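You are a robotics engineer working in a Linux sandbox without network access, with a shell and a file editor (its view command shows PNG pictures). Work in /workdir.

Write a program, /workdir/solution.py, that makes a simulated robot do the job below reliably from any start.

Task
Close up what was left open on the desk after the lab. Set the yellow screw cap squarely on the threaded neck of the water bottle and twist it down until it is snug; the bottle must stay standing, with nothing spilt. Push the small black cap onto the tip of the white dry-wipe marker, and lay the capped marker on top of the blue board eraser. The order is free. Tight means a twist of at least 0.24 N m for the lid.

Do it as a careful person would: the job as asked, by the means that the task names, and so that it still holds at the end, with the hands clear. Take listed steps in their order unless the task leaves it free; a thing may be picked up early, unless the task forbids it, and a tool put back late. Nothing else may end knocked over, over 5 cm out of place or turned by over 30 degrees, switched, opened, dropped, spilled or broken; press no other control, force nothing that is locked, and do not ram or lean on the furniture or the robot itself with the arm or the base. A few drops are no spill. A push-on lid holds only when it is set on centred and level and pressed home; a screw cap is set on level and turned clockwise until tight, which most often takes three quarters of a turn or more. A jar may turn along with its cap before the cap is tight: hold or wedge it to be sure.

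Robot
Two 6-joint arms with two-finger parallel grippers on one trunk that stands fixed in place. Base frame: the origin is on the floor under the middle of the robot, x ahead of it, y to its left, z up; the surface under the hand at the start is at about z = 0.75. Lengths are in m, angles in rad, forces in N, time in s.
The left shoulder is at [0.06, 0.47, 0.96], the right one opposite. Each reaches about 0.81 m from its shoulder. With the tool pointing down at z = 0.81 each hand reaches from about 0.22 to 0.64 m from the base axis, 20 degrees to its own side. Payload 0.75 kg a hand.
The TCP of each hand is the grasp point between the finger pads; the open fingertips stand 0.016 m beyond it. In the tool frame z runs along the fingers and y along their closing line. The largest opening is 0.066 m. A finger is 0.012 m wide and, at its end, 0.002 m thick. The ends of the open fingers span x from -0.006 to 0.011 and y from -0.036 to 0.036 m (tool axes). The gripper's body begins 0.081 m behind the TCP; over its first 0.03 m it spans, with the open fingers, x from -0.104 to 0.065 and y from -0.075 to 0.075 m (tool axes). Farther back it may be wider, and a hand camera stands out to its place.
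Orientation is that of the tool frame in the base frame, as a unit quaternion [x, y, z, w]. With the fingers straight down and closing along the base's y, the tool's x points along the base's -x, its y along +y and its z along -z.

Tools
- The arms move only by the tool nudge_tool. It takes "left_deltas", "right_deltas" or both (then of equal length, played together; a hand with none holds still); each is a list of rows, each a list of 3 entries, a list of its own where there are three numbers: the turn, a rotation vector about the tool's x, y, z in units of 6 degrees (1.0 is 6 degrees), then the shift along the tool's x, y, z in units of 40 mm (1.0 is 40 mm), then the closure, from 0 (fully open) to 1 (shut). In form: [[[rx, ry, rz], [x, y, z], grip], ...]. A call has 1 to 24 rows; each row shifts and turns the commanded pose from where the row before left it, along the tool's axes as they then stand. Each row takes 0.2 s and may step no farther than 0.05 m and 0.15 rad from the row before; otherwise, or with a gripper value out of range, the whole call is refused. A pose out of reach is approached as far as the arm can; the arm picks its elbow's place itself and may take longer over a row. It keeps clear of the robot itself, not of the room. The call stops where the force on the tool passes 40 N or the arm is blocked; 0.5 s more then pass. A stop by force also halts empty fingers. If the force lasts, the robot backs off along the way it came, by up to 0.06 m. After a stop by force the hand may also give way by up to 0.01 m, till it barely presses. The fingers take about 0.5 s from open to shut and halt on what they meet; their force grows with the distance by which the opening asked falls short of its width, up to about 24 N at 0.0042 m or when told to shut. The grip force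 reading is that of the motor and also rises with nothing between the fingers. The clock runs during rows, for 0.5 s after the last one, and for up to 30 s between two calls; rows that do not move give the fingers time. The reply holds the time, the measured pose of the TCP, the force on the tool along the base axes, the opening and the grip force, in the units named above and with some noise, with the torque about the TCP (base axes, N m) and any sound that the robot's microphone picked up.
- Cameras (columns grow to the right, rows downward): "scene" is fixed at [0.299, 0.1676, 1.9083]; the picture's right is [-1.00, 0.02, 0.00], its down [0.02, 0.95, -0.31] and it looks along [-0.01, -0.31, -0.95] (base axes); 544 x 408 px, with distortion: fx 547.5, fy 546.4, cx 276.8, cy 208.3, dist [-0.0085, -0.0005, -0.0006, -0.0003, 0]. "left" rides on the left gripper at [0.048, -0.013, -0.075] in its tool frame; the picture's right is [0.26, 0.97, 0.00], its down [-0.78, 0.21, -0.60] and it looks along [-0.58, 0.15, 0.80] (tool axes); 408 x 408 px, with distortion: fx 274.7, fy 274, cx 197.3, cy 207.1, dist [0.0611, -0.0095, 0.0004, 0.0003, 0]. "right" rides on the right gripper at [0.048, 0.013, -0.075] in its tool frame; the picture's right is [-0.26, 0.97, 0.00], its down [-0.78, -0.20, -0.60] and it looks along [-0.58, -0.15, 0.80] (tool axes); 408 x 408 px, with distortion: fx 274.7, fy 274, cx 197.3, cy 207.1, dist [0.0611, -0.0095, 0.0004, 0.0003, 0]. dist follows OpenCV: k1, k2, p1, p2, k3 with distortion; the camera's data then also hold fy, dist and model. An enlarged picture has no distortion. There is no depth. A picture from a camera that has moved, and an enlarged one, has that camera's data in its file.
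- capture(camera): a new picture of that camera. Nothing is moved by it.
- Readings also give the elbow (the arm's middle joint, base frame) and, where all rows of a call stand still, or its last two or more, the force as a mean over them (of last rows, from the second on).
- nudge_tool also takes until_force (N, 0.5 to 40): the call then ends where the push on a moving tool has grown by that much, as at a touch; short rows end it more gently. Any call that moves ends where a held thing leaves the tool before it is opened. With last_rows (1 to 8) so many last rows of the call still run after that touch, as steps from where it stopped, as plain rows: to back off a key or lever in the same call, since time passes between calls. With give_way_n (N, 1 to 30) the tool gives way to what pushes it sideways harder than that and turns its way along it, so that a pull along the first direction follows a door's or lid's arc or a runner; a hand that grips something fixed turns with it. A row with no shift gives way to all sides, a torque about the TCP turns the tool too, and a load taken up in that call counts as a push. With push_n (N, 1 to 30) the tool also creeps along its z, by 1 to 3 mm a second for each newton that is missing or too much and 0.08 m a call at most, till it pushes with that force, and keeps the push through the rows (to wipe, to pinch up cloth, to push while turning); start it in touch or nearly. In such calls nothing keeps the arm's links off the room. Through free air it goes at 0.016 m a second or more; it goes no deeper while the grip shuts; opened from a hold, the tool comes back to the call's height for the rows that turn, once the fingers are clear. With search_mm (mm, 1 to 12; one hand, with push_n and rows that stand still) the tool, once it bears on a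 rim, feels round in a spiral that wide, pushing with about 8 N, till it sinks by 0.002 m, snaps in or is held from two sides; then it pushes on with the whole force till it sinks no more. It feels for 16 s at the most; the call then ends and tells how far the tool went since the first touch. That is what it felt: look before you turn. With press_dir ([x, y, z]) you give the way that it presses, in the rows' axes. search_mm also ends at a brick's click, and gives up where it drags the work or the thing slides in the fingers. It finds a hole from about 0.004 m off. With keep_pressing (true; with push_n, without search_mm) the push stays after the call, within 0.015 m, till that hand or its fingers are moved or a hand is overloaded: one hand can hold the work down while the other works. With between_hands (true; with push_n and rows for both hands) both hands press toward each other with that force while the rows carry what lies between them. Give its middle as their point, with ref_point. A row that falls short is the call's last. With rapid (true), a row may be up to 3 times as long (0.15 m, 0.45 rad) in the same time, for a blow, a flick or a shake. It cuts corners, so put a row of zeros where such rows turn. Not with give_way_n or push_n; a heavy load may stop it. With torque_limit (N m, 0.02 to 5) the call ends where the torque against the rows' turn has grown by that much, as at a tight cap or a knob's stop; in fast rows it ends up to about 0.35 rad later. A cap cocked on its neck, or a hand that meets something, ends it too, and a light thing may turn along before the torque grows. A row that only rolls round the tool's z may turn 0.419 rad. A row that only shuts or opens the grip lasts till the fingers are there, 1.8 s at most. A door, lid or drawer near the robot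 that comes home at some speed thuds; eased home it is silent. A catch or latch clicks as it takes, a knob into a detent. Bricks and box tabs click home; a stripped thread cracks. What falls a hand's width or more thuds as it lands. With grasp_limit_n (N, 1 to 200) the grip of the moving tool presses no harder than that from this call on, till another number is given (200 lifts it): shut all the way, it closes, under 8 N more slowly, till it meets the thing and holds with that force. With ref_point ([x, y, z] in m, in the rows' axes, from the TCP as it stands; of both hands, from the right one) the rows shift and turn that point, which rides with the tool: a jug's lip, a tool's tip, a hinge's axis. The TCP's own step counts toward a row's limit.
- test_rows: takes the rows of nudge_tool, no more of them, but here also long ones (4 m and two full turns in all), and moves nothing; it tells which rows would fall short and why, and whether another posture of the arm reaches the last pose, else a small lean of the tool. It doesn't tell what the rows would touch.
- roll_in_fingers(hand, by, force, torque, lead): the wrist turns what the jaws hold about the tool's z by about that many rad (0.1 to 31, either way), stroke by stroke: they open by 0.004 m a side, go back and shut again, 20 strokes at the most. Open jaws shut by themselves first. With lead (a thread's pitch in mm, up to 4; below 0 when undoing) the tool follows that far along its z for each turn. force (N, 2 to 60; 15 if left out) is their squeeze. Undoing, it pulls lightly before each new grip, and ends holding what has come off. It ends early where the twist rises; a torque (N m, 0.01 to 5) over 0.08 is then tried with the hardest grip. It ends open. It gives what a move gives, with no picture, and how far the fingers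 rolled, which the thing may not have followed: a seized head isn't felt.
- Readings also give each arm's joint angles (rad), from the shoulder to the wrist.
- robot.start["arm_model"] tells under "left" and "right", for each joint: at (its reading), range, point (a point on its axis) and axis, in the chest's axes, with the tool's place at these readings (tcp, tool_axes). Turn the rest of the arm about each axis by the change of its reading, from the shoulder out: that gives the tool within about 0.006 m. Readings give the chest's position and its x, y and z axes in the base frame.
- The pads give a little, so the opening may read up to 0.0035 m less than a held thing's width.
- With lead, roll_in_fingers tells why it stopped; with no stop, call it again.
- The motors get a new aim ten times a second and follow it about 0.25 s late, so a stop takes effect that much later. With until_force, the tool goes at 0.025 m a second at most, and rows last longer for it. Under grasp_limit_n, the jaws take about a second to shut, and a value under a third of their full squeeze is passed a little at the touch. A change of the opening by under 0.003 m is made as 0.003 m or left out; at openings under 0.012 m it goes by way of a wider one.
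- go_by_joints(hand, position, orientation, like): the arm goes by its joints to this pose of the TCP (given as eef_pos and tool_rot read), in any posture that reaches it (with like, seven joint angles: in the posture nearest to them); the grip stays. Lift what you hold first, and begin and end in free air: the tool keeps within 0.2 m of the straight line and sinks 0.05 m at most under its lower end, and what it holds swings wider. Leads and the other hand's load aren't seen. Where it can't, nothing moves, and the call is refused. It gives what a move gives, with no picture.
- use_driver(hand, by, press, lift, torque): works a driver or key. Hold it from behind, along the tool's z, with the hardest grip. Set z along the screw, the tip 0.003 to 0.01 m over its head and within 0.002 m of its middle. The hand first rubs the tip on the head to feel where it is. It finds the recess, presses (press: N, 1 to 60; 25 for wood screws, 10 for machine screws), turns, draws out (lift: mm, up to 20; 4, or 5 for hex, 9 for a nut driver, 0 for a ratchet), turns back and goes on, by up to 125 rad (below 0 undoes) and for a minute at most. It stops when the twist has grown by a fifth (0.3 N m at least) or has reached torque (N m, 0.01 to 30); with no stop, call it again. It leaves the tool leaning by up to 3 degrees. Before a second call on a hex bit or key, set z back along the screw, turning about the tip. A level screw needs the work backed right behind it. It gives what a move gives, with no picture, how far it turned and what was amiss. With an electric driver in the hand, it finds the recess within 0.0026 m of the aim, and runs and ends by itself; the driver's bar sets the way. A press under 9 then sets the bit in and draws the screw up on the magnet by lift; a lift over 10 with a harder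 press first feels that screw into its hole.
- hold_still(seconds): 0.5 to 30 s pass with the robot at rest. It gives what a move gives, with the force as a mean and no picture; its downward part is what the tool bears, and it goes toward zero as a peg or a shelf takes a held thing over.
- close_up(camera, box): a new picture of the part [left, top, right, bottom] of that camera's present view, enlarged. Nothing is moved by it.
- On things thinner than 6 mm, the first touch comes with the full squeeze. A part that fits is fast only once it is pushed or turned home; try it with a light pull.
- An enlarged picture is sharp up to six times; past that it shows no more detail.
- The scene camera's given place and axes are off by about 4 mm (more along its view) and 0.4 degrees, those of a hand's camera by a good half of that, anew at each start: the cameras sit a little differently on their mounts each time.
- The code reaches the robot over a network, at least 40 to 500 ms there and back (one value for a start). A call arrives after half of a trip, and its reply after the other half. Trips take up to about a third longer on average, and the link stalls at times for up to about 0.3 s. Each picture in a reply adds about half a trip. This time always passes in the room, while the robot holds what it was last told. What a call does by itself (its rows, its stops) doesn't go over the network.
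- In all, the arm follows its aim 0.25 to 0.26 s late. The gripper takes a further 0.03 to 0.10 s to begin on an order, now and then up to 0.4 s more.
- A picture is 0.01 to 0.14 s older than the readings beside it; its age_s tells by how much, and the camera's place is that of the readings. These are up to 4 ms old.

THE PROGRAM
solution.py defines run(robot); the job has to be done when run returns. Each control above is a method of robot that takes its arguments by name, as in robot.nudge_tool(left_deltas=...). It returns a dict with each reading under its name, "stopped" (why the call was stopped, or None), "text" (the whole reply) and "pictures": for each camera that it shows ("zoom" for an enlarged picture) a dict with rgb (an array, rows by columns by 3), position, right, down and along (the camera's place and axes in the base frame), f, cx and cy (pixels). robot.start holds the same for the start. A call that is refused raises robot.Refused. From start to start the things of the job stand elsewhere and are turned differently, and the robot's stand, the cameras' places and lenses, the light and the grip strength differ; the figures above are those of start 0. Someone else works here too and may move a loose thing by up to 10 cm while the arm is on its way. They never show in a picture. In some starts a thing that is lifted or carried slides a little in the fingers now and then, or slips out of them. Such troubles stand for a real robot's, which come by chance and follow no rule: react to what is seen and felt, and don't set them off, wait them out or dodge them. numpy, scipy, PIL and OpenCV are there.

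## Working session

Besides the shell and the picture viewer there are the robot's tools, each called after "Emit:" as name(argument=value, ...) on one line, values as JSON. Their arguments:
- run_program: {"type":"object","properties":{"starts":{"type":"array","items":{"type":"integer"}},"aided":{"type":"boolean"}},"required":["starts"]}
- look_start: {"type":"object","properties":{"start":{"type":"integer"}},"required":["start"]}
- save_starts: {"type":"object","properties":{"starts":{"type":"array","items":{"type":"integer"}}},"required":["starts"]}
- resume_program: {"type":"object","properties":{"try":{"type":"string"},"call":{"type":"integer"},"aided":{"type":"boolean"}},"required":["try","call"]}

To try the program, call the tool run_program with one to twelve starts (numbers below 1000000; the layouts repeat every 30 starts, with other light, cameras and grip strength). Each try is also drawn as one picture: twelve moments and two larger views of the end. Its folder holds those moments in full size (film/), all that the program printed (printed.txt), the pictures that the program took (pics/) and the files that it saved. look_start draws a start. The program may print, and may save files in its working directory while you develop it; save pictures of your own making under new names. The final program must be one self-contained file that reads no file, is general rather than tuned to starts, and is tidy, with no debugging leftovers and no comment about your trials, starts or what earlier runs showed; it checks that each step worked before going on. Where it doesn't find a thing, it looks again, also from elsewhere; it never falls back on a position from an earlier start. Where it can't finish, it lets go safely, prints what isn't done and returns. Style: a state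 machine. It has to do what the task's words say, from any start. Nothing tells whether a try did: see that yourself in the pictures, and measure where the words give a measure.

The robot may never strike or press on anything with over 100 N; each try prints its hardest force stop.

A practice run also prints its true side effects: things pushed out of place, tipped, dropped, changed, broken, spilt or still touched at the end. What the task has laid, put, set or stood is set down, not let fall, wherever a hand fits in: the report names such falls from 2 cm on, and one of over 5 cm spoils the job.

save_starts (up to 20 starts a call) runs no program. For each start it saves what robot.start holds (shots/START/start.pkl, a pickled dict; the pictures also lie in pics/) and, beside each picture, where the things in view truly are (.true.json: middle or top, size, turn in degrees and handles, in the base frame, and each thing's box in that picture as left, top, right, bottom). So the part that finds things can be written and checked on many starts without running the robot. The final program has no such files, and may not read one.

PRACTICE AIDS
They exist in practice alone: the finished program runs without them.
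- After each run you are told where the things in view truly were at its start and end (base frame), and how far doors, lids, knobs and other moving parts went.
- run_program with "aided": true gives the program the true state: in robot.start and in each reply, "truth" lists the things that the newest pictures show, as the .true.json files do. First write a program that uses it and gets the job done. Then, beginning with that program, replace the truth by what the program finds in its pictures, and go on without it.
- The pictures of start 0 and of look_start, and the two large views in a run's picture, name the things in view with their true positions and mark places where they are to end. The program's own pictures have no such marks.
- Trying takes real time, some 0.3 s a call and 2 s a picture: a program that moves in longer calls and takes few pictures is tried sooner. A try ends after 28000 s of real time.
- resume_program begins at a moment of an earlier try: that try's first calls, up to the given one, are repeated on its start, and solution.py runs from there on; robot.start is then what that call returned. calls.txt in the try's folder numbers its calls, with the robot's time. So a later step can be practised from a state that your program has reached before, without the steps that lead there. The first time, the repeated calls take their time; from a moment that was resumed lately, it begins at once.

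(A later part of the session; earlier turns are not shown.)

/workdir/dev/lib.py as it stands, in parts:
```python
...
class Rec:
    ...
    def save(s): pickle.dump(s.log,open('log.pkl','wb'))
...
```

Emit:
run_program(starts=[600,601,603,604,607,610,613,615,619,622,625,628])

```text
start 600: the program ran to its end; ended at 530 s after 487 calls; force stops 0; side effects: none; picture: runs/050_start600/film.png
truly, at the start (base frame, m): dry-wipe marker middle [0.541, -0.073, 0.758], turned -45.0 degrees; board eraser middle [0.289, -0.226, 0.764], turned 99.0 degrees; water bottle middle [0.316, -0.366, 0.856], turned -38.0 degrees; microphone mute key middle [0.264, -0.54, 0.925], slid to -0.0 (shut 0.0, open 0.002); microphone head middle [0.264, -0.54, 0.87], turned to -0.0 degrees (shut 0.0, open 35.0); monitor screen middle [0.565, -0.657, 1.033], turned to -0.0 degrees (shut 0.0, open 15.0); kit leaflet middle [0.386, -0.443, 0.751], its own corners [[0.296, -0.453, 0.75], [0.366, -0.531, 0.751], [0.476, -0.432, 0.75], [0.406, -0.354, 0.75]], 100% lying open; phone home key middle [0.503, -0.433, 0.761], slid to -0.0 (shut 0.0, open 0.002); microphone cord middle [0.398, -0.617, 0.781]; desk microphone middle [0.264, -0.54, 0.8], turned -45.0 degrees; pen middle [0.534, -0.489, 0.765], turned -42.0 degrees; mobile phone middle [0.55, -0.479, 0.755], turned -45.0 degrees; lid middle [0.24, -0.311, 0.756], turned -45.0 degrees; white bottle cap middle [0.301, -0.654, 0.76], turned -45.0 degrees; paper scrap middle [0.38, -0.663, 0.751], its own corners [[0.349, -0.644, 0.751], [0.374, -0.698, 0.751], [0.41, -0.681, 0.751], [0.385, -0.627, 0.75]], 100% lying open; sticky note middle [0.728, -0.459, 0.866], turned -45.0 degrees
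truly, at the end (base frame, m): dry-wipe marker middle [0.286, -0.218, 0.787], turned 9.0 degrees; board eraser middle [0.289, -0.226, 0.764], turned 99.0 degrees; water bottle middle [0.323, -0.364, 0.856], turned -43.0 degrees; lid middle [0.323, -0.364, 0.96], turned 57.0 degrees; microphone mute key middle [0.264, -0.54, 0.925], slid to -0.0 (shut 0.0, open 0.002); microphone head middle [0.264, -0.54, 0.87], turned to -0.0 degrees (shut 0.0, open 35.0); marker cap middle [0.277, -0.163, 0.788], turned -170.0 degrees; kit leaflet middle [0.386, -0.443, 0.751], its own corners [[0.296, -0.453, 0.75], [0.366, -0.531, 0.751], [0.476, -0.432, 0.75], [0.406, -0.354, 0.75]], 100% lying open; desk microphone middle [0.264, -0.54, 0.8], turned -45.0 degrees; phone home key middle [0.503, -0.433, 0.761], slid to -0.0 (shut 0.0, open 0.002); monitor screen middle [0.565, -0.657, 1.033], turned to -0.0 degrees (shut 0.0, open 15.0)
truly, parts that move: microphone mute key slides from 0 (shut) to 2 (open) mm: -0 at the start, -0 to -0 on the way, -0 at the end; microphone head turns from 0 (shut) to 35 (open) degrees: -0 at the start, -0 to -0 on the way, -0 at the end; monitor screen turns from 0 (shut) to 15 (open) degrees: -0 at the start, -0 to -0 on the way, -0 at the end; phone home key slides from 0 (shut) to 2 (open) mm: -0 at the start, -0 to -0 on the way, -0 at the end; top left desk drawer slides from 0 (shut) to 400 (open) mm: 0 at the start, 0 to 0 on the way, 0 at the end; blue car rear right wheel turns from 0 (shut) to 360 (open) degrees: 2.1 at the start, 2.1 to 2.1 on the way, 2.1 at the end; middle left desk drawer slides from 0 (shut) to 400 (open) mm: 0 at the start, 0 to 0 on the way, 0 at the end

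start 601: the program ran to its end; ended at 357 s after 293 calls; force stops 0; side effects: none; picture: runs/050_start601/film.png
truly, at the start (base frame, m): dry-wipe marker middle [0.541, -0.073, 0.758], turned -45.0 degrees; board eraser middle [0.41, -0.243, 0.764], turned 61.0 degrees; water bottle middle [0.307, -0.205, 0.856], turned -25.0 degrees; microphone mute key middle [0.264, -0.539, 0.925], slid to -0.0 (shut 0.0, open 0.002); microphone head middle [0.264, -0.539, 0.87], turned to -0.0 degrees (shut 0.0, open 35.0); monitor screen middle [0.565, -0.657, 1.033], turned to -0.0 degrees (shut 0.0, open 15.0); kit leaflet middle [0.386, -0.442, 0.751], its own corners [[0.296, -0.453, 0.75], [0.366, -0.531, 0.751], [0.476, -0.432, 0.75], [0.406, -0.354, 0.75]], 100% lying open; desk microphone middle [0.264, -0.539, 0.8], turned -45.0 degrees; lid middle [0.241, -0.311, 0.756], turned -45.0 degrees; microphone cord middle [0.398, -0.617, 0.781]; phone home key middle [0.504, -0.433, 0.761], slid to -0.0 (shut 0.0, open 0.002)
truly, at the end (base frame, m): dry-wipe marker middle [0.413, -0.236, 0.787], turned -29.0 degrees; board eraser middle [0.41, -0.243, 0.764], turned 61.0 degrees; water bottle middle [0.306, -0.208, 0.856], turned -16.0 degrees; lid middle [0.306, -0.208, 0.96], turned 59.0 degrees; microphone mute key middle [0.264, -0.539, 0.925], slid to -0.0 (shut 0.0, open 0.002); microphone head middle [0.264, -0.539, 0.87], turned to -0.0 degrees (shut 0.0, open 35.0); marker cap middle [0.441, -0.188, 0.787], turned -29.0 degrees; kit leaflet middle [0.386, -0.442, 0.751], its own corners [[0.296, -0.453, 0.75], [0.366, -0.531, 0.751], [0.476, -0.432, 0.75], [0.406, -0.354, 0.75]], 100% lying open; desk microphone middle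 [0.264, -0.539, 0.8], turned -45.0 degrees; phone home key middle [0.504, -0.433, 0.761], slid to -0.0 (shut 0.0, open 0.002); monitor screen middle [0.565, -0.657, 1.033], turned to -0.0 degrees (shut 0.0, open 15.0)
truly, parts that move: microphone mute key slides from 0 (shut) to 2 (open) mm: -0 at the start, -0 to -0 on the way, -0 at the end; microphone head turns from 0 (shut) to 35 (open) degrees: -0 at the start, -0 to -0 on the way, -0 at the end; monitor screen turns from 0 (shut) to 15 (open) degrees: -0 at the start, -0 to -0 on the way, -0 at the end; phone home key slides from 0 (shut) to 2 (open) mm: -0 at the start, -0 to -0 on the way, -0 at the end; top left desk drawer slides from 0 (shut) to 400 (open) mm: 0 at the start, 0 to 0 on the way, 0 at the end; middle left desk drawer slides from 0 (shut) to 400 (open) mm: 0 at the start, 0 to 0 on the way, 0 at the end

start 603: the program ran to its end; ended at 983 s after 761 calls; force stops 0; side effects: none; picture: runs/050_start603/film.png
truly, at the start (base frame, m): dry-wipe marker middle [0.541, -0.073, 0.758], turned -45.0 degrees; board eraser middle [0.385, -0.257, 0.764], turned 37.0 degrees; water bottle middle [0.289, -0.38, 0.856], turned -81.0 degrees; microphone mute key middle [0.264, -0.54, 0.925], slid to -0.0 (shut 0.0, open 0.002); microphone head middle [0.264, -0.54, 0.87], turned to -0.0 degrees (shut 0.0, open 35.0); lid middle [0.24, -0.311, 0.756], turned -45.0 degrees
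truly, at the end (base frame, m): dry-wipe marker middle [0.391, -0.253, 0.787], turned -53.0 degrees; board eraser middle [0.384, -0.257, 0.764], turned 37.0 degrees; water bottle middle [0.289, -0.384, 0.856], turned -82.0 degrees; lid middle [0.289, -0.384, 0.96], turned 57.0 degrees; microphone mute key middle [0.264, -0.54, 0.925], slid to -0.0 (shut 0.0, open 0.002); microphone head middle [0.264, -0.54, 0.87], turned to -0.0 degrees (shut 0.0, open 35.0); marker cap middle [0.436, -0.221, 0.787], turned -53.0 degrees; kit leaflet middle [0.386, -0.443, 0.751], its own corners [[0.296, -0.453, 0.75], [0.366, -0.531, 0.751], [0.476, -0.432, 0.75], [0.406, -0.354, 0.75]], 100% lying open; desk microphone middle [0.264, -0.54, 0.8], turned -45.0 degrees; phone home key middle [0.503, -0.433, 0.761], slid to -0.0 (shut 0.0, open 0.002)
truly, parts that move: microphone mute key slides from 0 (shut) to 2 (open) mm: -0 at the start, -0 to -0 on the way, -0 at the end; microphone head turns from 0 (shut) to 35 (open) degrees: -0 at the start, -0 to -0 on the way, -0 at the end; monitor screen turns from 0 (shut) to 15 (open) degrees: -0 at the start, -0 to -0 on the way, -0 at the end; phone home key slides from 0 (shut) to 2 (open) mm: -0 at the start, -0 to -0 on the way, -0 at the end; top left desk drawer slides from 0 (shut) to 400 (open) mm: 0 at the start, 0 to 0 on the way, 0 at the end; blue car rear right wheel turns from 0 (shut) to 360 (open) degrees: 2.1 at the start, 2.1 to 2.1 on the way, 2.1 at the end; middle left desk drawer slides from 0 (shut) to 400 (open) mm: 0 at the start, 0 to 0 on the way, 0 at the end
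shift_bottle: the bottle slides in the fingers

start 604: the program ran to its end; ended at 613 s after 547 calls; force stops 0; side effects: none; picture: runs/050_start604/film.png
truly, at the start (base frame, m): dry-wipe marker middle [0.541, -0.073, 0.758], turned -45.0 degrees; board eraser middle [0.326, -0.247, 0.764], turned 71.0 degrees; water bottle middle [0.264, -0.399, 0.856], turned -95.0 degrees; microphone mute key middle [0.264, -0.54, 0.925], slid to -0.0 (shut 0.0, open 0.002); microphone head middle [0.264, -0.54, 0.87], turned to -0.0 degrees (shut 0.0, open 35.0); monitor screen middle [0.565, -0.657, 1.033], turned to -0.0 degrees (shut 0.0, open 15.0); lid middle [0.24, -0.311, 0.756], turned -45.0 degrees; desk microphone middle [0.264, -0.54, 0.8], turned -45.0 degrees; kit leaflet middle [0.386, -0.443, 0.751], its own corners [[0.296, -0.453, 0.75], [0.366, -0.531, 0.751], [0.476, -0.432, 0.75], [0.406, -0.354, 0.75]], 100% lying open
truly, at the end (base frame, m): dry-wipe marker middle [0.331, -0.241, 0.787], turned -20.0 degrees; board eraser middle [0.326, -0.247, 0.764], turned 71.0 degrees; water bottle middle [0.265, -0.399, 0.856], turned -95.0 degrees; lid middle [0.265, -0.399, 0.96], turned 82.0 degrees; microphone mute key middle [0.264, -0.54, 0.925], slid to -0.0 (shut 0.0, open 0.002); microphone head middle [0.264, -0.54, 0.87], turned to -0.0 degrees (shut 0.0, open 35.0); marker cap middle [0.349, -0.188, 0.788], turned 161.0 degrees; kit leaflet middle [0.386, -0.443, 0.751], its own corners [[0.296, -0.453, 0.75], [0.366, -0.531, 0.751], [0.476, -0.432, 0.75], [0.406, -0.354, 0.75]], 100% lying open; desk microphone middle [0.264, -0.54, 0.8], turned -45.0 degrees; phone home key middle [0.503, -0.433, 0.761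], slid to -0.0 (shut 0.0, open 0.002)
truly, parts that move: microphone mute key slides from 0 (shut) to 2 (open) mm: -0 at the start, -0 to -0 on the way, -0 at the end; microphone head turns from 0 (shut) to 35 (open) degrees: -0 at the start, -0 to -0 on the way, -0 at the end; monitor screen turns from 0 (shut) to 15 (open) degrees: -0 at the start, -0 to -0 on the way, -0 at the end; phone home key slides from 0 (shut) to 2 (open) mm: -0 at the start, -0 to -0 on the way, -0 at the end; top left desk drawer slides from 0 (shut) to 400 (open) mm: 0 at the start, 0 to 0 on the way, 0 at the end; blue car rear right wheel turns from 0 (shut) to 360 (open) degrees: 2.1 at the start, 2.1 to 2.1 on the way, 2.1 at the end; middle left desk drawer slides from 0 (shut) to 400 (open) mm: 0 at the start, 0 to 0 on the way, 0 at the end

start 607: the program ran to its end; ended at 503 s after 461 calls; force stops 0; side effects: none; picture: runs/050_start607/film.png
truly, at the start (base frame, m): dry-wipe marker middle [0.541, -0.073, 0.758], turned -45.0 degrees; board eraser middle [0.424, -0.214, 0.764], turned -174.0 degrees; water bottle middle [0.256, -0.218, 0.856], turned 108.0 degrees; monitor screen middle [0.565, -0.657, 1.033], turned to -0.0 degrees (shut 0.0, open 15.0); microphone head middle [0.264, -0.54, 0.87], turned to -0.0 degrees (shut 0.0, open 35.0); microphone cord middle [0.398, -0.617, 0.781]; desk microphone middle [0.264, -0.54, 0.8], turned -45.0 degrees; kit leaflet middle [0.386, -0.443, 0.751], its own corners [[0.296, -0.453, 0.75], [0.366, -0.531, 0.751], [0.476, -0.432, 0.75], [0.406, -0.354, 0.75]], 100% lying open; phone home key middle [0.503, -0.433, 0.761], slid to -0.0 (shut 0.0, open 0.002); white bottle cap middle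 [0.301, -0.654, 0.76], turned -45.0 degrees; pen middle [0.534, -0.489, 0.765], turned -42.0 degrees
truly, at the end (base frame, m): dry-wipe marker middle [0.434, -0.216, 0.787], turned -84.0 degrees; board eraser middle [0.424, -0.214, 0.764], turned -174.0 degrees; water bottle middle [0.256, -0.22, 0.856], turned 108.0 degrees; lid middle [0.256, -0.22, 0.96], turned 78.0 degrees; microphone mute key middle [0.264, -0.54, 0.925], slid to -0.0 (shut 0.0, open 0.002); microphone head middle [0.264, -0.54, 0.87], turned to -0.0 degrees (shut 0.0, open 35.0); kit leaflet middle [0.386, -0.443, 0.751], its own corners [[0.296, -0.453, 0.75], [0.366, -0.531, 0.751], [0.476, -0.432, 0.75], [0.406, -0.354, 0.75]], 100% lying open; desk microphone middle [0.264, -0.54, 0.8], turned -45.0 degrees; marker cap middle [0.489, -0.212, 0.787], turned -84.0 degrees; phone home key middle [0.503, -0.433, 0.761], slid to -0.0 (shut 0.0, open 0.002); monitor screen middle [0.565, -0.657, 1.033], turned to -0.0 degrees (shut 0.0, open 15.0)
truly, parts that move: monitor screen turns from 0 (shut) to 15 (open) degrees: -0 at the start, -0 to -0 on the way, -0 at the end; microphone head turns from 0 (shut) to 35 (open) degrees: -0 at the start, -0 to -0 on the way, -0 at the end; phone home key slides from 0 (shut) to 2 (open) mm: -0 at the start, -0 to -0 on the way, -0 at the end; top left desk drawer slides from 0 (shut) to 400 (open) mm: 0 at the start, 0 to 0 on the way, 0 at the end; middle left desk drawer slides from 0 (shut) to 400 (open) mm: 0 at the start, 0 to 0 on the way, 0 at the end; microphone mute key slides from 0 (shut) to 2 (open) mm: -0 at the start, -0 to -0 on the way, -0 at the end

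start 610: the program ran to its end; ended at 615 s after 487 calls; force stops 0; side effects: none; picture: runs/050_start610/film.png
truly, at the start (base frame, m): dry-wipe marker middle [0.541, -0.073, 0.758], turned -45.0 degrees; board eraser middle [0.257, -0.19, 0.764], turned 152.0 degrees; water bottle middle [0.459, -0.274, 0.856], turned -173.0 degrees; microphone mute key middle [0.264, -0.54, 0.925], slid to -0.0 (shut 0.0, open 0.002); microphone head middle [0.264, -0.54, 0.87], turned to -0.0 degrees (shut 0.0, open 35.0); lid middle [0.24, -0.311, 0.756], turned -45.0 degrees; kit leaflet middle [0.386, -0.443, 0.751], its own corners [[0.296, -0.453, 0.75], [0.366, -0.531, 0.751], [0.476, -0.432, 0.75], [0.406, -0.354, 0.75]], 100% lying open; desk microphone middle [0.264, -0.54, 0.8], turned -45.0 degrees; monitor screen middle [0.565, -0.657, 1.033], turned to -0.0 degrees (shut 0.0, open 15.0); phone home key middle [0.503, -0.433, 0.761], slid to -0.0 (shut 0.0, open 0.002); microphone cord middle [0.398, -0.617, 0.781]; pen middle [0.534, -0.489, 0.765], turned -42.0 degrees; marker cap middle [0.383, -0.128, 0.767], turned -45.0 degrees; mobile phone middle [0.55, -0.479, 0.755], turned -45.0 degrees; white bottle cap middle [0.301, -0.654, 0.76], turned -45.0 degrees
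truly, at the end (base frame, m): dry-wipe marker middle [0.266, -0.194, 0.787], turned -115.0 degrees; board eraser middle [0.255, -0.189, 0.764], turned 151.0 degrees; water bottle middle [0.458, -0.274, 0.856], turned -173.0 degrees; lid middle [0.458, -0.274, 0.96], turned 70.0 degrees; microphone mute key middle [0.264, -0.54, 0.925], slid to -0.0 (shut 0.0, open 0.002); microphone head middle [0.264, -0.54, 0.87], turned to -0.0 degrees (shut 0.0, open 35.0); marker cap middle [0.315, -0.22, 0.786], turned -117.0 degrees; kit leaflet middle [0.386, -0.443, 0.751], its own corners [[0.296, -0.453, 0.75], [0.366, -0.531, 0.751], [0.476, -0.432, 0.75], [0.406, -0.354, 0.75]], 100% lying open; desk microphone middle [0.264, -0.54, 0.8], turned -45.0 degrees; monitor screen middle [0.565, -0.657, 1.033], turned to -0.0 degrees (shut 0.0, open 15.0); phone home key middle [0.503, -0.433, 0.761], slid to -0.0 (shut 0.0, open 0.002)
truly, parts that move: microphone mute key slides from 0 (shut) to 2 (open) mm: -0 at the start, -0 to -0 on the way, -0 at the end; microphone head turns from 0 (shut) to 35 (open) degrees: -0 at the start, -0 to -0 on the way, -0 at the end; monitor screen turns from 0 (shut) to 15 (open) degrees: -0 at the start, -0 to -0 on the way, -0 at the end; phone home key slides from 0 (shut) to 2 (open) mm: -0 at the start, -0 to -0 on the way, -0 at the end; top right desk drawer slides from 0 (shut) to 400 (open) mm: 0 at the start, 0 to 0 on the way, 0 at the end; top left desk drawer slides from 0 (shut) to 400 (open) mm: 0 at the start, 0 to 0 on the way, 0 at the end; blue car rear right wheel turns from 0 (shut) to 360 (open) degrees: 2.1 at the start, 2.1 to 2.1 on the way, 2.1 at the end; middle left desk drawer slides from 0 (shut) to 400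 (open) mm: 0 at the start, 0 to 0 on the way, 0 at the end

start 613: the program ran to its end; ended at 555 s after 507 calls; force stops 0; side effects: none; picture: runs/050_start613/film.png
truly, at the start (base frame, m): dry-wipe marker middle [0.541, -0.073, 0.758], turned -45.0 degrees; board eraser middle [0.446, -0.262, 0.764], turned -37.0 degrees; water bottle middle [0.284, -0.24, 0.856], turned 57.0 degrees; microphone mute key middle [0.264, -0.539, 0.925], slid to -0.0 (shut 0.0, open 0.002); microphone head middle [0.264, -0.539, 0.87], turned to -0.0 degrees (shut 0.0, open 35.0); monitor screen middle [0.565, -0.657, 1.033], turned to -0.0 degrees (shut 0.0, open 15.0); lid middle [0.241, -0.311, 0.756], turned -45.0 degrees; desk microphone middle [0.264, -0.539, 0.8], turned -45.0 degrees; kit leaflet middle [0.386, -0.442, 0.751], its own corners [[0.296, -0.453, 0.75], [0.366, -0.531, 0.751], [0.476, -0.432, 0.75], [0.406, -0.354, 0.75]], 100% lying open
truly, at the end (base frame, m): dry-wipe marker middle [0.439, -0.256, 0.787], turned -126.0 degrees; board eraser middle [0.446, -0.262, 0.764], turned -37.0 degrees; water bottle middle [0.285, -0.239, 0.856], turned 57.0 degrees; lid middle [0.285, -0.239, 0.96], turned 62.0 degrees; microphone mute key middle [0.264, -0.539, 0.925], slid to -0.0 (shut 0.0, open 0.002); microphone head middle [0.264, -0.539, 0.87], turned to -0.0 degrees (shut 0.0, open 35.0); marker cap middle [0.395, -0.223, 0.787], turned 54.0 degrees; kit leaflet middle [0.386, -0.442, 0.751], its own corners [[0.296, -0.453, 0.75], [0.366, -0.531, 0.751], [0.476, -0.432, 0.75], [0.406, -0.354, 0.75]], 100% lying open; desk microphone middle [0.264, -0.539, 0.8], turned -45.0 degrees; phone home key middle [0.504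, -0.433, 0.761], slid to -0.0 (shut 0.0, open 0.002)
truly, parts that move: microphone mute key slides from 0 (shut) to 2 (open) mm: -0 at the start, -0 to -0 on the way, -0 at the end; microphone head turns from 0 (shut) to 35 (open) degrees: -0 at the start, -0 to -0 on the way, -0 at the end; monitor screen turns from 0 (shut) to 15 (open) degrees: -0 at the start, -0 to -0 on the way, -0 at the end; phone home key slides from 0 (shut) to 2 (open) mm: -0 at the start, -0 to -0 on the way, -0 at the end; blue car rear right wheel turns from 0 (shut) to 360 (open) degrees: 2.1 at the start, 2.1 to 2.1 on the way, 2.1 at the end; top left desk drawer slides from 0 (shut) to 400 (open) mm: 0 at the start, 0 to 0 on the way, 0 at the end; middle left desk drawer slides from 0 (shut) to 400 (open) mm: 0 at the start, 0 to 0 on the way, 0 at the end
lay_on_eraser: the marker has slid too far in the fingers

start 615: the program ran to its end; ended at 591 s after 556 calls; force stops 0; side effects: none; picture: runs/050_start615/film.png
truly, at the start (base frame, m): dry-wipe marker middle [0.541, -0.073, 0.758], turned -45.0 degrees; board eraser middle [0.432, -0.214, 0.764], turned 18.0 degrees; water bottle middle [0.311, -0.337, 0.856], turned -135.0 degrees; microphone mute key middle [0.264, -0.539, 0.925], slid to -0.0 (shut 0.0, open 0.002); microphone head middle [0.264, -0.539, 0.87], turned to -0.0 degrees (shut 0.0, open 35.0); monitor screen middle [0.565, -0.657, 1.033], turned to -0.0 degrees (shut 0.0, open 15.0); kit leaflet middle [0.386, -0.442, 0.751], its own corners [[0.296, -0.453, 0.75], [0.366, -0.531, 0.751], [0.476, -0.432, 0.75], [0.406, -0.354, 0.75]], 100% lying open; lid middle [0.241, -0.311, 0.756], turned -45.0 degrees; phone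 home key middle [0.504, -0.433, 0.761], slid to -0.0 (shut 0.0, open 0.002); desk microphone middle [0.264, -0.539, 0.8], turned -45.0 degrees; microphone cord middle [0.398, -0.617, 0.781]; pen middle [0.534, -0.488, 0.765], turned -42.0 degrees; mobile phone middle [0.55, -0.479, 0.755], turned -45.0 degrees
truly, at the end (base frame, m): dry-wipe marker middle [0.44, -0.214, 0.787], turned -71.0 degrees; board eraser middle [0.434, -0.222, 0.764], turned 19.0 degrees; water bottle middle [0.314, -0.335, 0.856], turned -134.0 degrees; lid middle [0.314, -0.335, 0.96], turned 56.0 degrees; microphone mute key middle [0.264, -0.539, 0.925], slid to -0.0 (shut 0.0, open 0.002); microphone head middle [0.264, -0.539, 0.87], turned to -0.0 degrees (shut 0.0, open 35.0); kit leaflet middle [0.386, -0.442, 0.751], its own corners [[0.296, -0.453, 0.75], [0.366, -0.531, 0.751], [0.476, -0.432, 0.75], [0.406, -0.354, 0.75]], 100% lying open; desk microphone middle [0.264, -0.539, 0.8], turned -45.0 degrees; marker cap middle [0.493, -0.197, 0.787], turned -71.0 degrees; phone home key middle [0.504, -0.433, 0.761], slid to -0.0 (shut 0.0, open 0.002)
truly, parts that move: microphone mute key slides from 0 (shut) to 2 (open) mm: -0 at the start, -0 to -0 on the way, -0 at the end; microphone head turns from 0 (shut) to 35 (open) degrees: -0 at the start, -0 to -0 on the way, -0 at the end; monitor screen turns from 0 (shut) to 15 (open) degrees: -0 at the start, -0 to -0 on the way, -0 at the end; phone home key slides from 0 (shut) to 2 (open) mm: -0 at the start, -0 to -0 on the way, -0 at the end; top left desk drawer slides from 0 (shut) to 400 (open) mm: 0 at the start, 0 to 0 on the way, 0 at the end; blue car rear right wheel turns from 0 (shut) to 360 (open) degrees: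 2.1 at the start, 2.1 to 2.1 on the way, 2.1 at the end; middle left desk drawer slides from 0 (shut) to 400 (open) mm: 0 at the start, 0 to 0 on the way, 0 at the end

start 619: the program ran to its end; ended at 632 s after 456 calls; force stops 0; side effects: none; picture: runs/050_start619/film.png
truly, at the start (base frame, m): dry-wipe marker middle [0.541, -0.073, 0.758], turned -45.0 degrees; board eraser middle [0.453, -0.204, 0.764], turned -8.0 degrees; water bottle middle [0.253, -0.223, 0.856], turned -24.0 degrees; microphone mute key middle [0.264, -0.54, 0.925], slid to -0.0 (shut 0.0, open 0.002); microphone head middle [0.264, -0.54, 0.87], turned to -0.0 degrees (shut 0.0, open 35.0); lid middle [0.24, -0.311, 0.756], turned -45.0 degrees; kit leaflet middle [0.386, -0.443, 0.751], its own corners [[0.296, -0.453, 0.75], [0.366, -0.531, 0.751], [0.476, -0.432, 0.75], [0.406, -0.354, 0.75]], 100% lying open; desk microphone middle [0.264, -0.54, 0.8], turned -45.0 degrees; monitor screen middle [0.565, -0.657, 1.033], turned to -0.0 degrees (shut 0.0, open 15.0); marker cap middle [0.383, -0.128, 0.767], turned -45.0 degrees; phone home key middle [0.503, -0.433, 0.761], slid to -0.0 (shut 0.0, open 0.002)
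truly, at the end (base frame, m): dry-wipe marker middle [0.443, -0.203, 0.787], turned 83.0 degrees; board eraser middle [0.453, -0.204, 0.764], turned -7.0 degrees; water bottle middle [0.257, -0.224, 0.856], turned -30.0 degrees; lid middle [0.257, -0.224, 0.96], turned 66.0 degrees; microphone mute key middle [0.264, -0.54, 0.925], slid to -0.0 (shut 0.0, open 0.002); microphone head middle [0.264, -0.54, 0.87], turned to -0.0 degrees (shut 0.0, open 35.0); marker cap middle [0.388, -0.196, 0.788], turned 83.0 degrees; kit leaflet middle [0.386, -0.443, 0.751], its own corners [[0.296, -0.453, 0.75], [0.366, -0.531, 0.751], [0.476, -0.432, 0.75], [0.406, -0.354, 0.75]], 100% lying open; desk microphone middle [0.264, -0.54, 0.8], turned -45.0 degrees; phone home key middle [0.503, -0.433, 0.761], slid to -0.0 (shut 0.0, open 0.002)
truly, parts that move: microphone mute key slides from 0 (shut) to 2 (open) mm: -0 at the start, -0 to -0 on the way, -0 at the end; microphone head turns from 0 (shut) to 35 (open) degrees: -0 at the start, -0 to -0 on the way, -0 at the end; monitor screen turns from 0 (shut) to 15 (open) degrees: -0 at the start, -0 to -0 on the way, -0 at the end; phone home key slides from 0 (shut) to 2 (open) mm: -0 at the start, -0 to -0 on the way, -0 at the end; blue car rear right wheel turns from 0 (shut) to 360 (open) degrees: 2.1 at the start, 2.1 to 2.1 on the way, 2.1 at the end; top left desk drawer slides from 0 (shut) to 400 (open) mm: 0 at the start, 0 to 0 on the way, 0 at the end; middle left desk drawer slides from 0 (shut) to 400 (open) mm: 0 at the start, 0 to 0 on the way, 0 at the end

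start 622: the program ran to its end; ended at 544 s after 537 calls; force stops 0; side effects: none; picture: runs/050_start622/film.png
truly, at the start (base frame, m): dry-wipe marker middle [0.541, -0.073, 0.758], turned -45.0 degrees; board eraser middle [0.393, -0.235, 0.764], turned -61.0 degrees; water bottle middle [0.303, -0.348, 0.856], turned -56.0 degrees; microphone mute key middle [0.264, -0.54, 0.925], slid to -0.0 (shut 0.0, open 0.002); microphone head middle [0.264, -0.54, 0.87], turned to -0.0 degrees (shut 0.0, open 35.0); monitor screen middle [0.565, -0.657, 1.033], turned to -0.0 degrees (shut 0.0, open 15.0); desk microphone middle [0.264, -0.54, 0.8], turned -45.0 degrees; kit leaflet middle [0.386, -0.443, 0.751], its own corners [[0.296, -0.453, 0.75], [0.366, -0.531, 0.751], [0.476, -0.432, 0.75], [0.406, -0.354, 0.75]], 100% lying open; microphone cord middle [0.398, -0.617, 0.781]; phone home key middle [0.503, -0.433, 0.761], slid to -0.0 (shut 0.0, open 0.002); pen middle [0.534, -0.489, 0.765], turned -42.0 degrees; white bottle cap middle [0.301, -0.654, 0.76], turned -45.0 degrees
truly, at the end (base frame, m): dry-wipe marker middle [0.39, -0.227, 0.787], turned 30.0 degrees; board eraser middle [0.393, -0.236, 0.764], turned -61.0 degrees; water bottle middle [0.305, -0.347, 0.856], turned -57.0 degrees; lid middle [0.305, -0.347, 0.96], turned 80.0 degrees; microphone mute key middle [0.264, -0.54, 0.925], slid to -0.0 (shut 0.0, open 0.002); microphone head middle [0.264, -0.54, 0.87], turned to -0.0 degrees (shut 0.0, open 35.0); marker cap middle [0.362, -0.179, 0.788], turned -150.0 degrees; kit leaflet middle [0.386, -0.443, 0.751], its own corners [[0.296, -0.453, 0.75], [0.366, -0.531, 0.751], [0.476, -0.432, 0.75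], [0.406, -0.354, 0.75]], 100% lying open; desk microphone middle [0.264, -0.54, 0.8], turned -45.0 degrees; phone home key middle [0.503, -0.433, 0.761], slid to -0.0 (shut 0.0, open 0.002)
truly, parts that move: microphone mute key slides from 0 (shut) to 2 (open) mm: -0 at the start, -0 to -0 on the way, -0 at the end; microphone head turns from 0 (shut) to 35 (open) degrees: -0 at the start, -0 to -0 on the way, -0 at the end; monitor screen turns from 0 (shut) to 15 (open) degrees: -0 at the start, -0 to -0 on the way, -0 at the end; phone home key slides from 0 (shut) to 2 (open) mm: -0 at the start, -0 to -0 on the way, -0 at the end; top left desk drawer slides from 0 (shut) to 400 (open) mm: 0 at the start, 0 to 0 on the way, 0 at the end; blue car rear right wheel turns from 0 (shut) to 360 (open) degrees: 2.1 at the start, 2.1 to 2.1 on the way, 2.1 at the end; middle left desk drawer slides from 0 (shut) to 400 (open) mm: 0 at the start, 0 to 0 on the way, 0 at the end

start 625: the program ran to its end; ended at 717 s after 526 calls; force stops 0; side effects: none; picture: runs/050_start625/film.png
truly, at the start (base frame, m): dry-wipe marker middle [0.541, -0.073, 0.758], turned -45.0 degrees; board eraser middle [0.272, -0.187, 0.764], turned 99.0 degrees; water bottle middle [0.3, -0.362, 0.856], turned 168.0 degrees; microphone mute key middle [0.264, -0.54, 0.925], slid to -0.0 (shut 0.0, open 0.002); microphone head middle [0.264, -0.54, 0.87], turned to -0.0 degrees (shut 0.0, open 35.0); monitor screen middle [0.565, -0.657, 1.033], turned to -0.0 degrees (shut 0.0, open 15.0); kit leaflet middle [0.386, -0.443, 0.751], its own corners [[0.296, -0.453, 0.75], [0.366, -0.531, 0.751], [0.476, -0.432, 0.75], [0.406, -0.354, 0.75]], 100%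 lying open; desk microphone middle [0.264, -0.54, 0.8], turned -45.0 degrees; lid middle [0.24, -0.311, 0.756], turned -45.0 degrees; phone home key middle [0.503, -0.433, 0.761], slid to -0.0 (shut 0.0, open 0.002); microphone cord middle [0.398, -0.617, 0.781]; pen middle [0.534, -0.489, 0.765], turned -42.0 degrees; mobile phone middle [0.55, -0.479, 0.755], turned -45.0 degrees; white bottle cap middle [0.301, -0.654, 0.76], turned -45.0 degrees
truly, at the end (base frame, m): dry-wipe marker middle [0.269, -0.178, 0.787], turned 9.0 degrees; board eraser middle [0.271, -0.187, 0.764], turned 99.0 degrees; water bottle middle [0.3, -0.363, 0.856], turned 166.0 degrees; lid middle [0.3, -0.363, 0.96], turned 64.0 degrees; microphone mute key middle [0.264, -0.54, 0.925], slid to -0.0 (shut 0.0, open 0.002); microphone head middle [0.264, -0.54, 0.87], turned to -0.0 degrees (shut 0.0, open 35.0); marker cap middle [0.26, -0.124, 0.788], turned -171.0 degrees; kit leaflet middle [0.386, -0.443, 0.751], its own corners [[0.296, -0.453, 0.75], [0.366, -0.531, 0.751], [0.476, -0.432, 0.75], [0.406, -0.354, 0.75]], 100% lying open; desk microphone middle [0.264, -0.54, 0.8], turned -45.0 degrees; phone home key middle [0.503, -0.433, 0.761], slid to -0.0 (shut 0.0, open 0.002); monitor screen middle [0.565, -0.657, 1.033], turned to -0.0 degrees (shut 0.0, open 15.0)
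truly, parts that move: microphone mute key slides from 0 (shut) to 2 (open) mm: -0 at the start, -0 to -0 on the way, -0 at the end; microphone head turns from 0 (shut) to 35 (open) degrees: -0 at the start, -0 to -0 on the way, -0 at the end; monitor screen turns from 0 (shut) to 15 (open) degrees: -0 at the start, -0 to -0 on the way, -0 at the end; phone home key slides from 0 (shut) to 2 (open) mm: -0 at the start, -0 to -0 on the way, -0 at the end; top right desk drawer slides from 0 (shut) to 400 (open) mm: 0 at the start, 0 to 0 on the way, 0 at the end; top left desk drawer slides from 0 (shut) to 400 (open) mm: 0 at the start, 0 to 0 on the way, 0 at the end; blue car rear right wheel turns from 0 (shut) to 360 (open) degrees: 2.1 at the start, 2.1 to 2.1 on the way, 2.1 at the end; middle left desk drawer slides from 0 (shut) to 400 (open) mm: 0 at the start, 0 to 0 on the way, 0 at the end
shift_bottle: the bottle slides in the fingers

start 628: the program ran to its end; ended at 860 s after 562 calls; force stops 0; side effects: none; picture: runs/050_start628/film.png
truly, at the start (base frame, m): dry-wipe marker middle [0.541, -0.073, 0.758], turned -45.0 degrees; board eraser middle [0.339, -0.078, 0.764], turned -140.0 degrees; water bottle middle [0.252, -0.422, 0.856], turned 117.0 degrees; microphone mute key middle [0.264, -0.54, 0.925], slid to -0.0 (shut 0.0, open 0.002); microphone head middle [0.264, -0.54, 0.87], turned to -0.0 degrees (shut 0.0, open 35.0); kit leaflet middle [0.386, -0.443, 0.751], its own corners [[0.296, -0.453, 0.75], [0.366, -0.531, 0.751], [0.476, -0.432, 0.75], [0.406, -0.354, 0.75]], 100% lying open; monitor screen middle [0.565, -0.657, 1.033], turned to -0.0 degrees (shut 0.0, open 15.0); phone home key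 middle [0.503, -0.433, 0.761], slid to -0.0 (shut 0.0, open 0.002); lid middle [0.24, -0.311, 0.756], turned -45.0 degrees; desk microphone middle [0.264, -0.54, 0.8], turned -45.0 degrees; pen middle [0.534, -0.489, 0.765], turned -42.0 degrees; microphone cord middle [0.398, -0.617, 0.781]; mobile phone middle [0.55, -0.479, 0.755], turned -45.0 degrees; marker cap middle [0.383, -0.128, 0.767], turned -45.0 degrees; white bead middle [0.622, -0.43, 0.753], turned 115.0 degrees; white bottle cap middle [0.301, -0.654, 0.76], turned -45.0 degrees
truly, at the end (base frame, m): dry-wipe marker middle [0.393, -0.035, 0.787], turned -48.0 degrees; board eraser middle [0.385, -0.04, 0.764], turned -138.0 degrees; water bottle middle [0.255, -0.42, 0.856], turned 113.0 degrees; lid middle [0.255, -0.42, 0.96], turned 34.0 degrees; microphone mute key middle [0.264, -0.54, 0.925], slid to -0.0 (shut 0.0, open 0.002); microphone head middle [0.264, -0.54, 0.87], turned to -0.0 degrees (shut 0.0, open 35.0); kit leaflet middle [0.386, -0.443, 0.751], its own corners [[0.296, -0.453, 0.75], [0.366, -0.531, 0.751], [0.476, -0.432, 0.75], [0.406, -0.354, 0.75]], 100% lying open; desk microphone middle [0.264, -0.54, 0.8], turned -45.0 degrees; phone home key middle [0.503, -0.433, 0.761], slid to -0.0 (shut 0.0, open 0.002)
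truly, parts that move: microphone mute key slides from 0 (shut) to 2 (open) mm: -0 at the start, -0 to -0 on the way, -0 at the end; microphone head turns from 0 (shut) to 35 (open) degrees: -0 at the start, -0 to -0 on the way, -0 at the end; monitor screen turns from 0 (shut) to 15 (open) degrees: -0 at the start, -0 to -0 on the way, -0 at the end; phone home key slides from 0 (shut) to 2 (open) mm: -0 at the start, -0 to -0 on the way, -0 at the end; top left desk drawer slides from 0 (shut) to 400 (open) mm: 0 at the start, 0 to 0 on the way, 0 at the end; blue car rear right wheel turns from 0 (shut) to 360 (open) degrees: 2.1 at the start, 2.1 to 2.1 on the way, 2.1 at the end; middle left desk drawer slides from 0 (shut) to 400 (open) mm: 0 at the start, 0 to 0 on the way, 0 at the end
set_cap_on: the eraser has been moved
```

```bash
cd /workdir && for d in runs/050_*; do echo "$d: $(cat $d/printed.txt | tr '\n' '|')"; done; python - <<'E'
from PIL import Image, ImageDraw
import glob
ds=sorted(glob.glob('/workdir/runs/050_*'))
W=Image.new('RGB',(4*400,3*400))
for i,d in enumerate(ds):
    im=Image.open(d+'/film.png').crop((760,600,1160,1000)); ImageDraw.Draw(im).text((5,5),d[-3:],fill='white')
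    W.paste(im,(i%4*400,i//4*400))
W.save('/workdir/dev/ends_050.png')
E
ls runs/050_start600/film | tail -4
```

```text
runs/050_start600: 
runs/050_start601: 
runs/050_start603: shift_bottle: the bottle slides in the fingers|
runs/050_start604: 
runs/050_start607: 
runs/050_start610: 
runs/050_start613: lay_on_eraser: the marker has slid too far in the fingers|
runs/050_start615: 
runs/050_start619: 
runs/050_start622: 
runs/050_start625: shift_bottle: the bottle slides in the fingers|
runs/050_start628: set_cap_on: the eraser has been moved|
08_277s.png
09_344s.png
10_448s.png
11_530s.png
```

View /workdir/dev/ends_050.png

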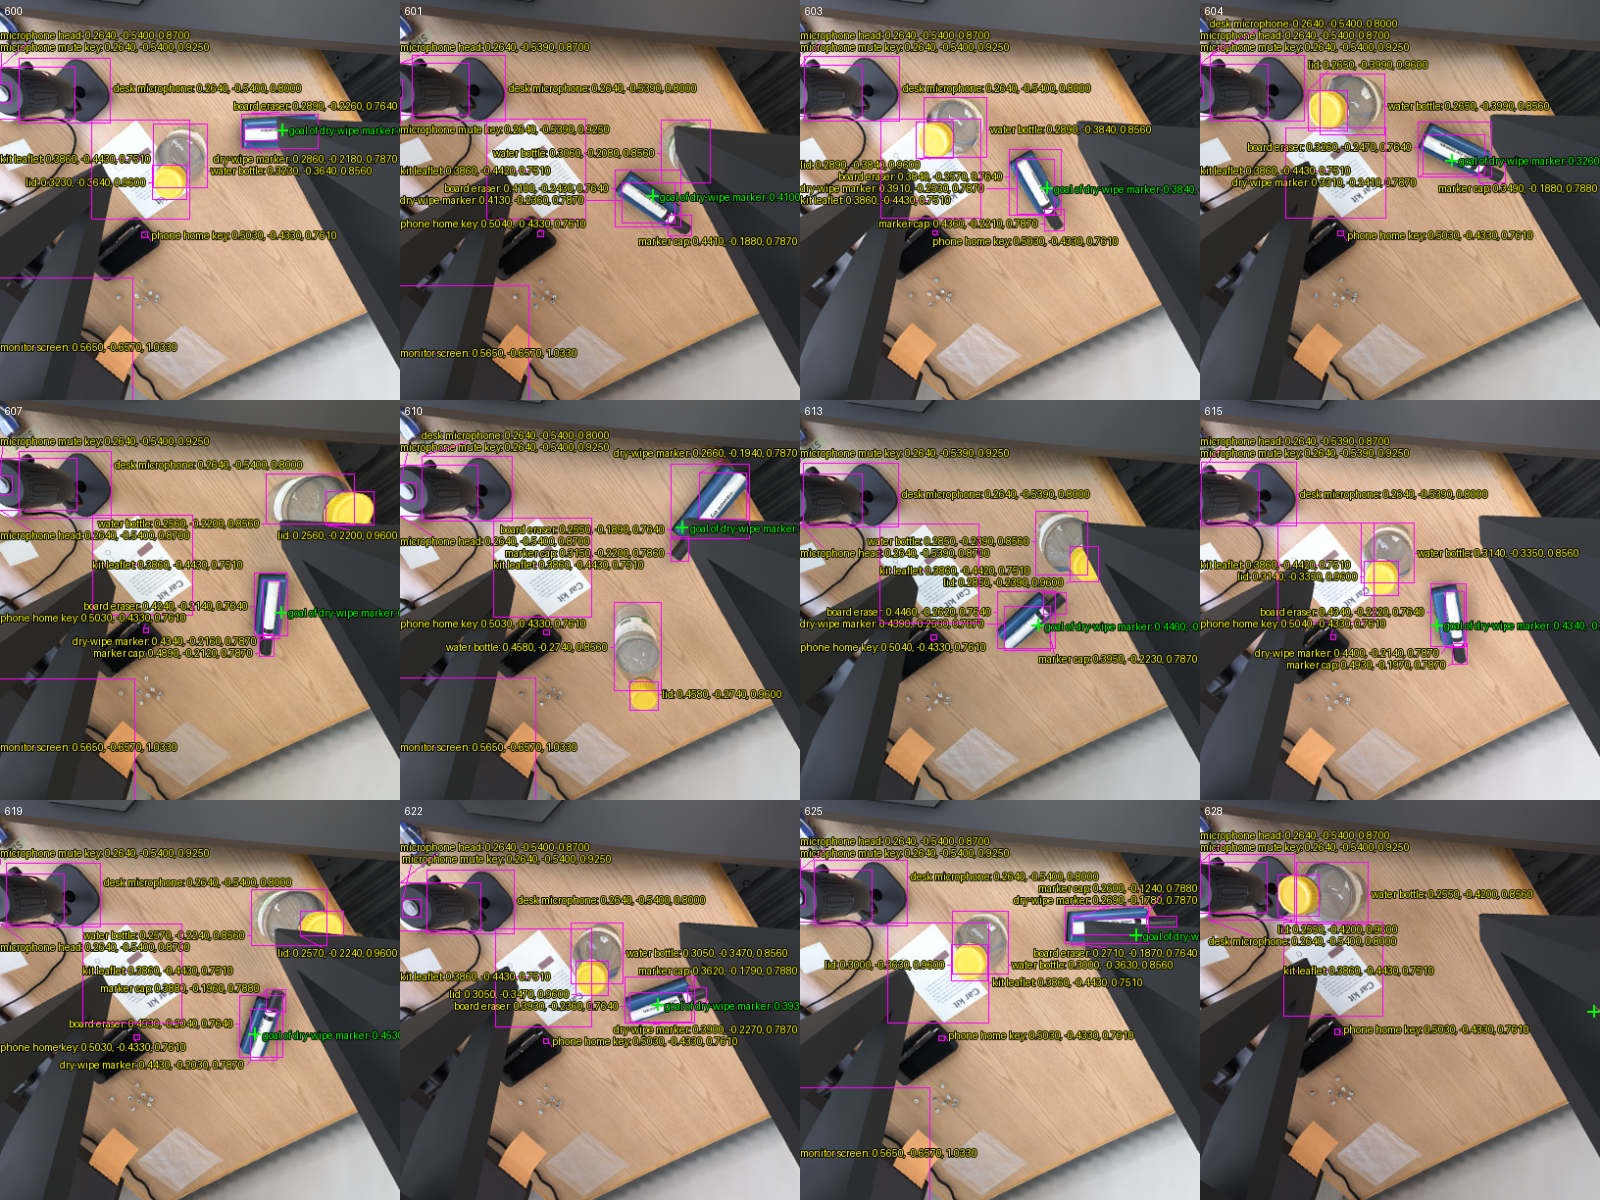

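View /workdir/runs/050_start615/film.png

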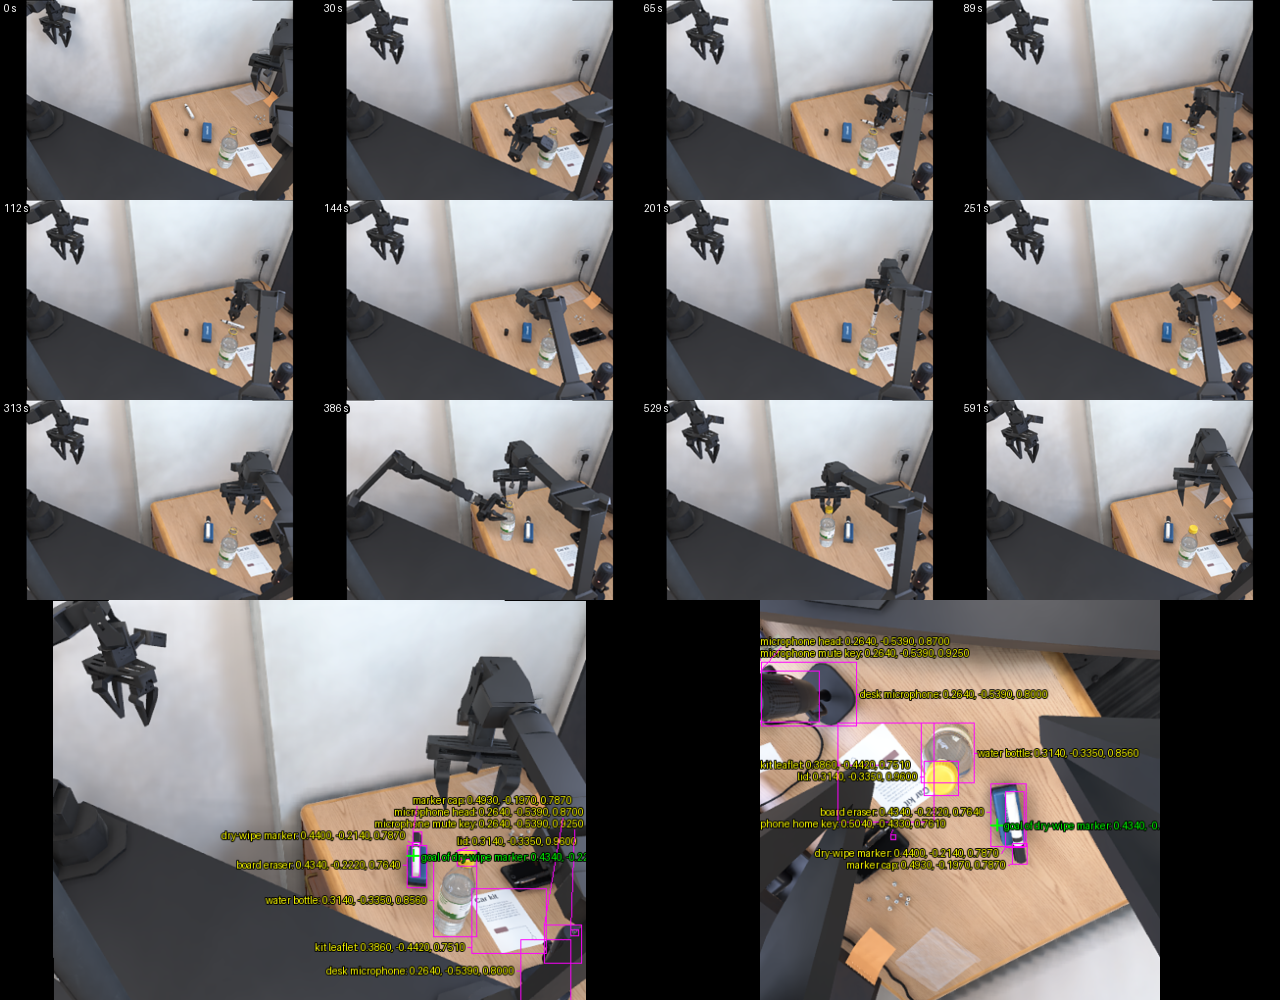

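View /workdir/runs/050_start628/film.png

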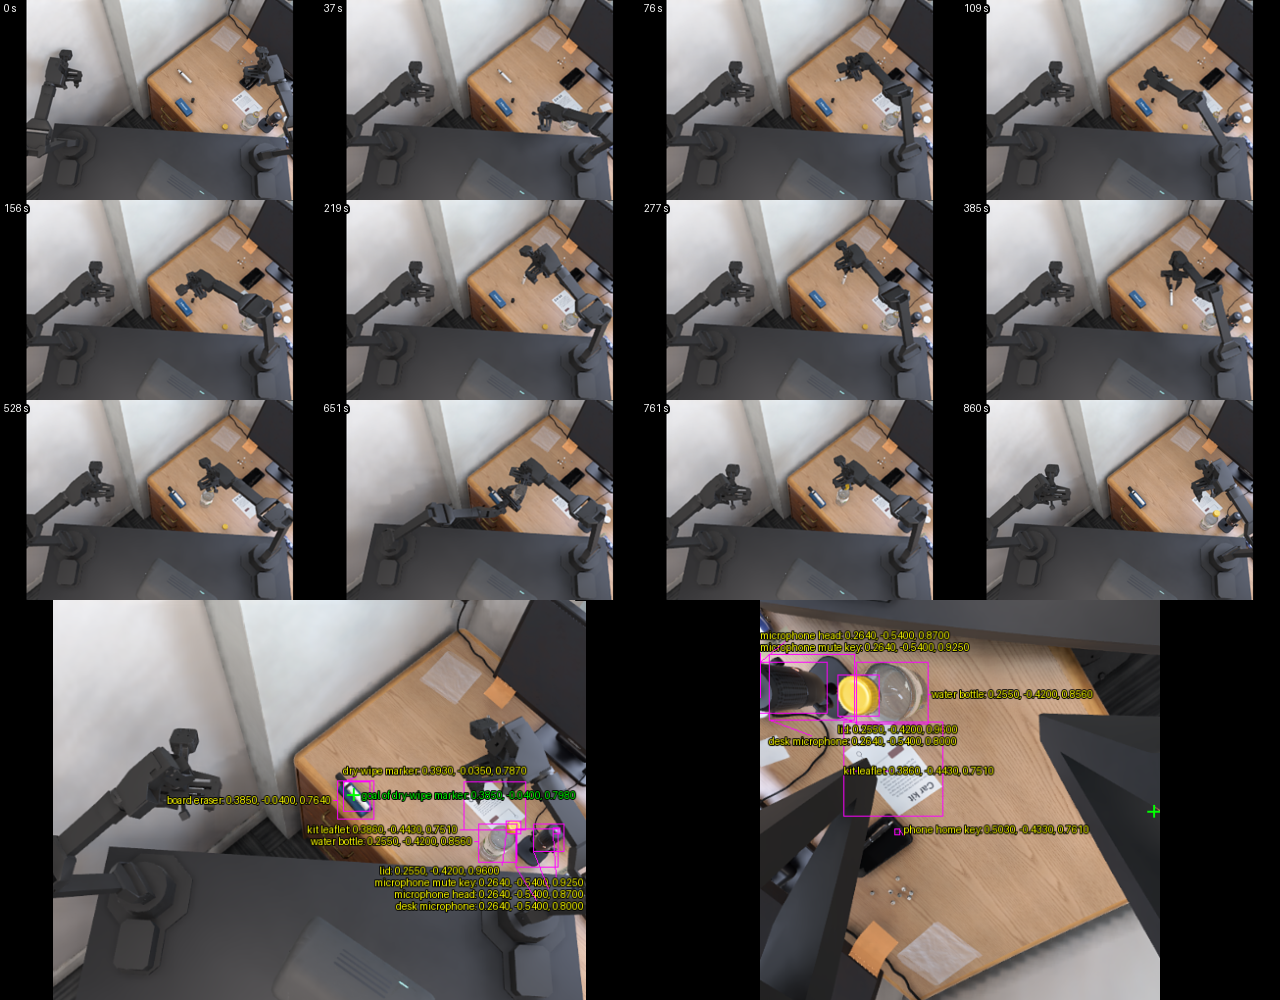

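```bash
cd /workdir && python - <<'E'
from PIL import Image
import glob
f=sorted(glob.glob('runs/050_start628/film/*'))[-1]; im=Image.open(f); print(f,im.size)
w,h=im.size
im.crop((int(.47*w),int(.33*h),int(.92*w),int(.72*h))).resize((800,520),Image.LANCZOS).save('dev/o.png')
E
cmp solution.py dev/final_050.py && echo same
```

```text
runs/050_start628/film/11_860s.png (640, 400)
same
```

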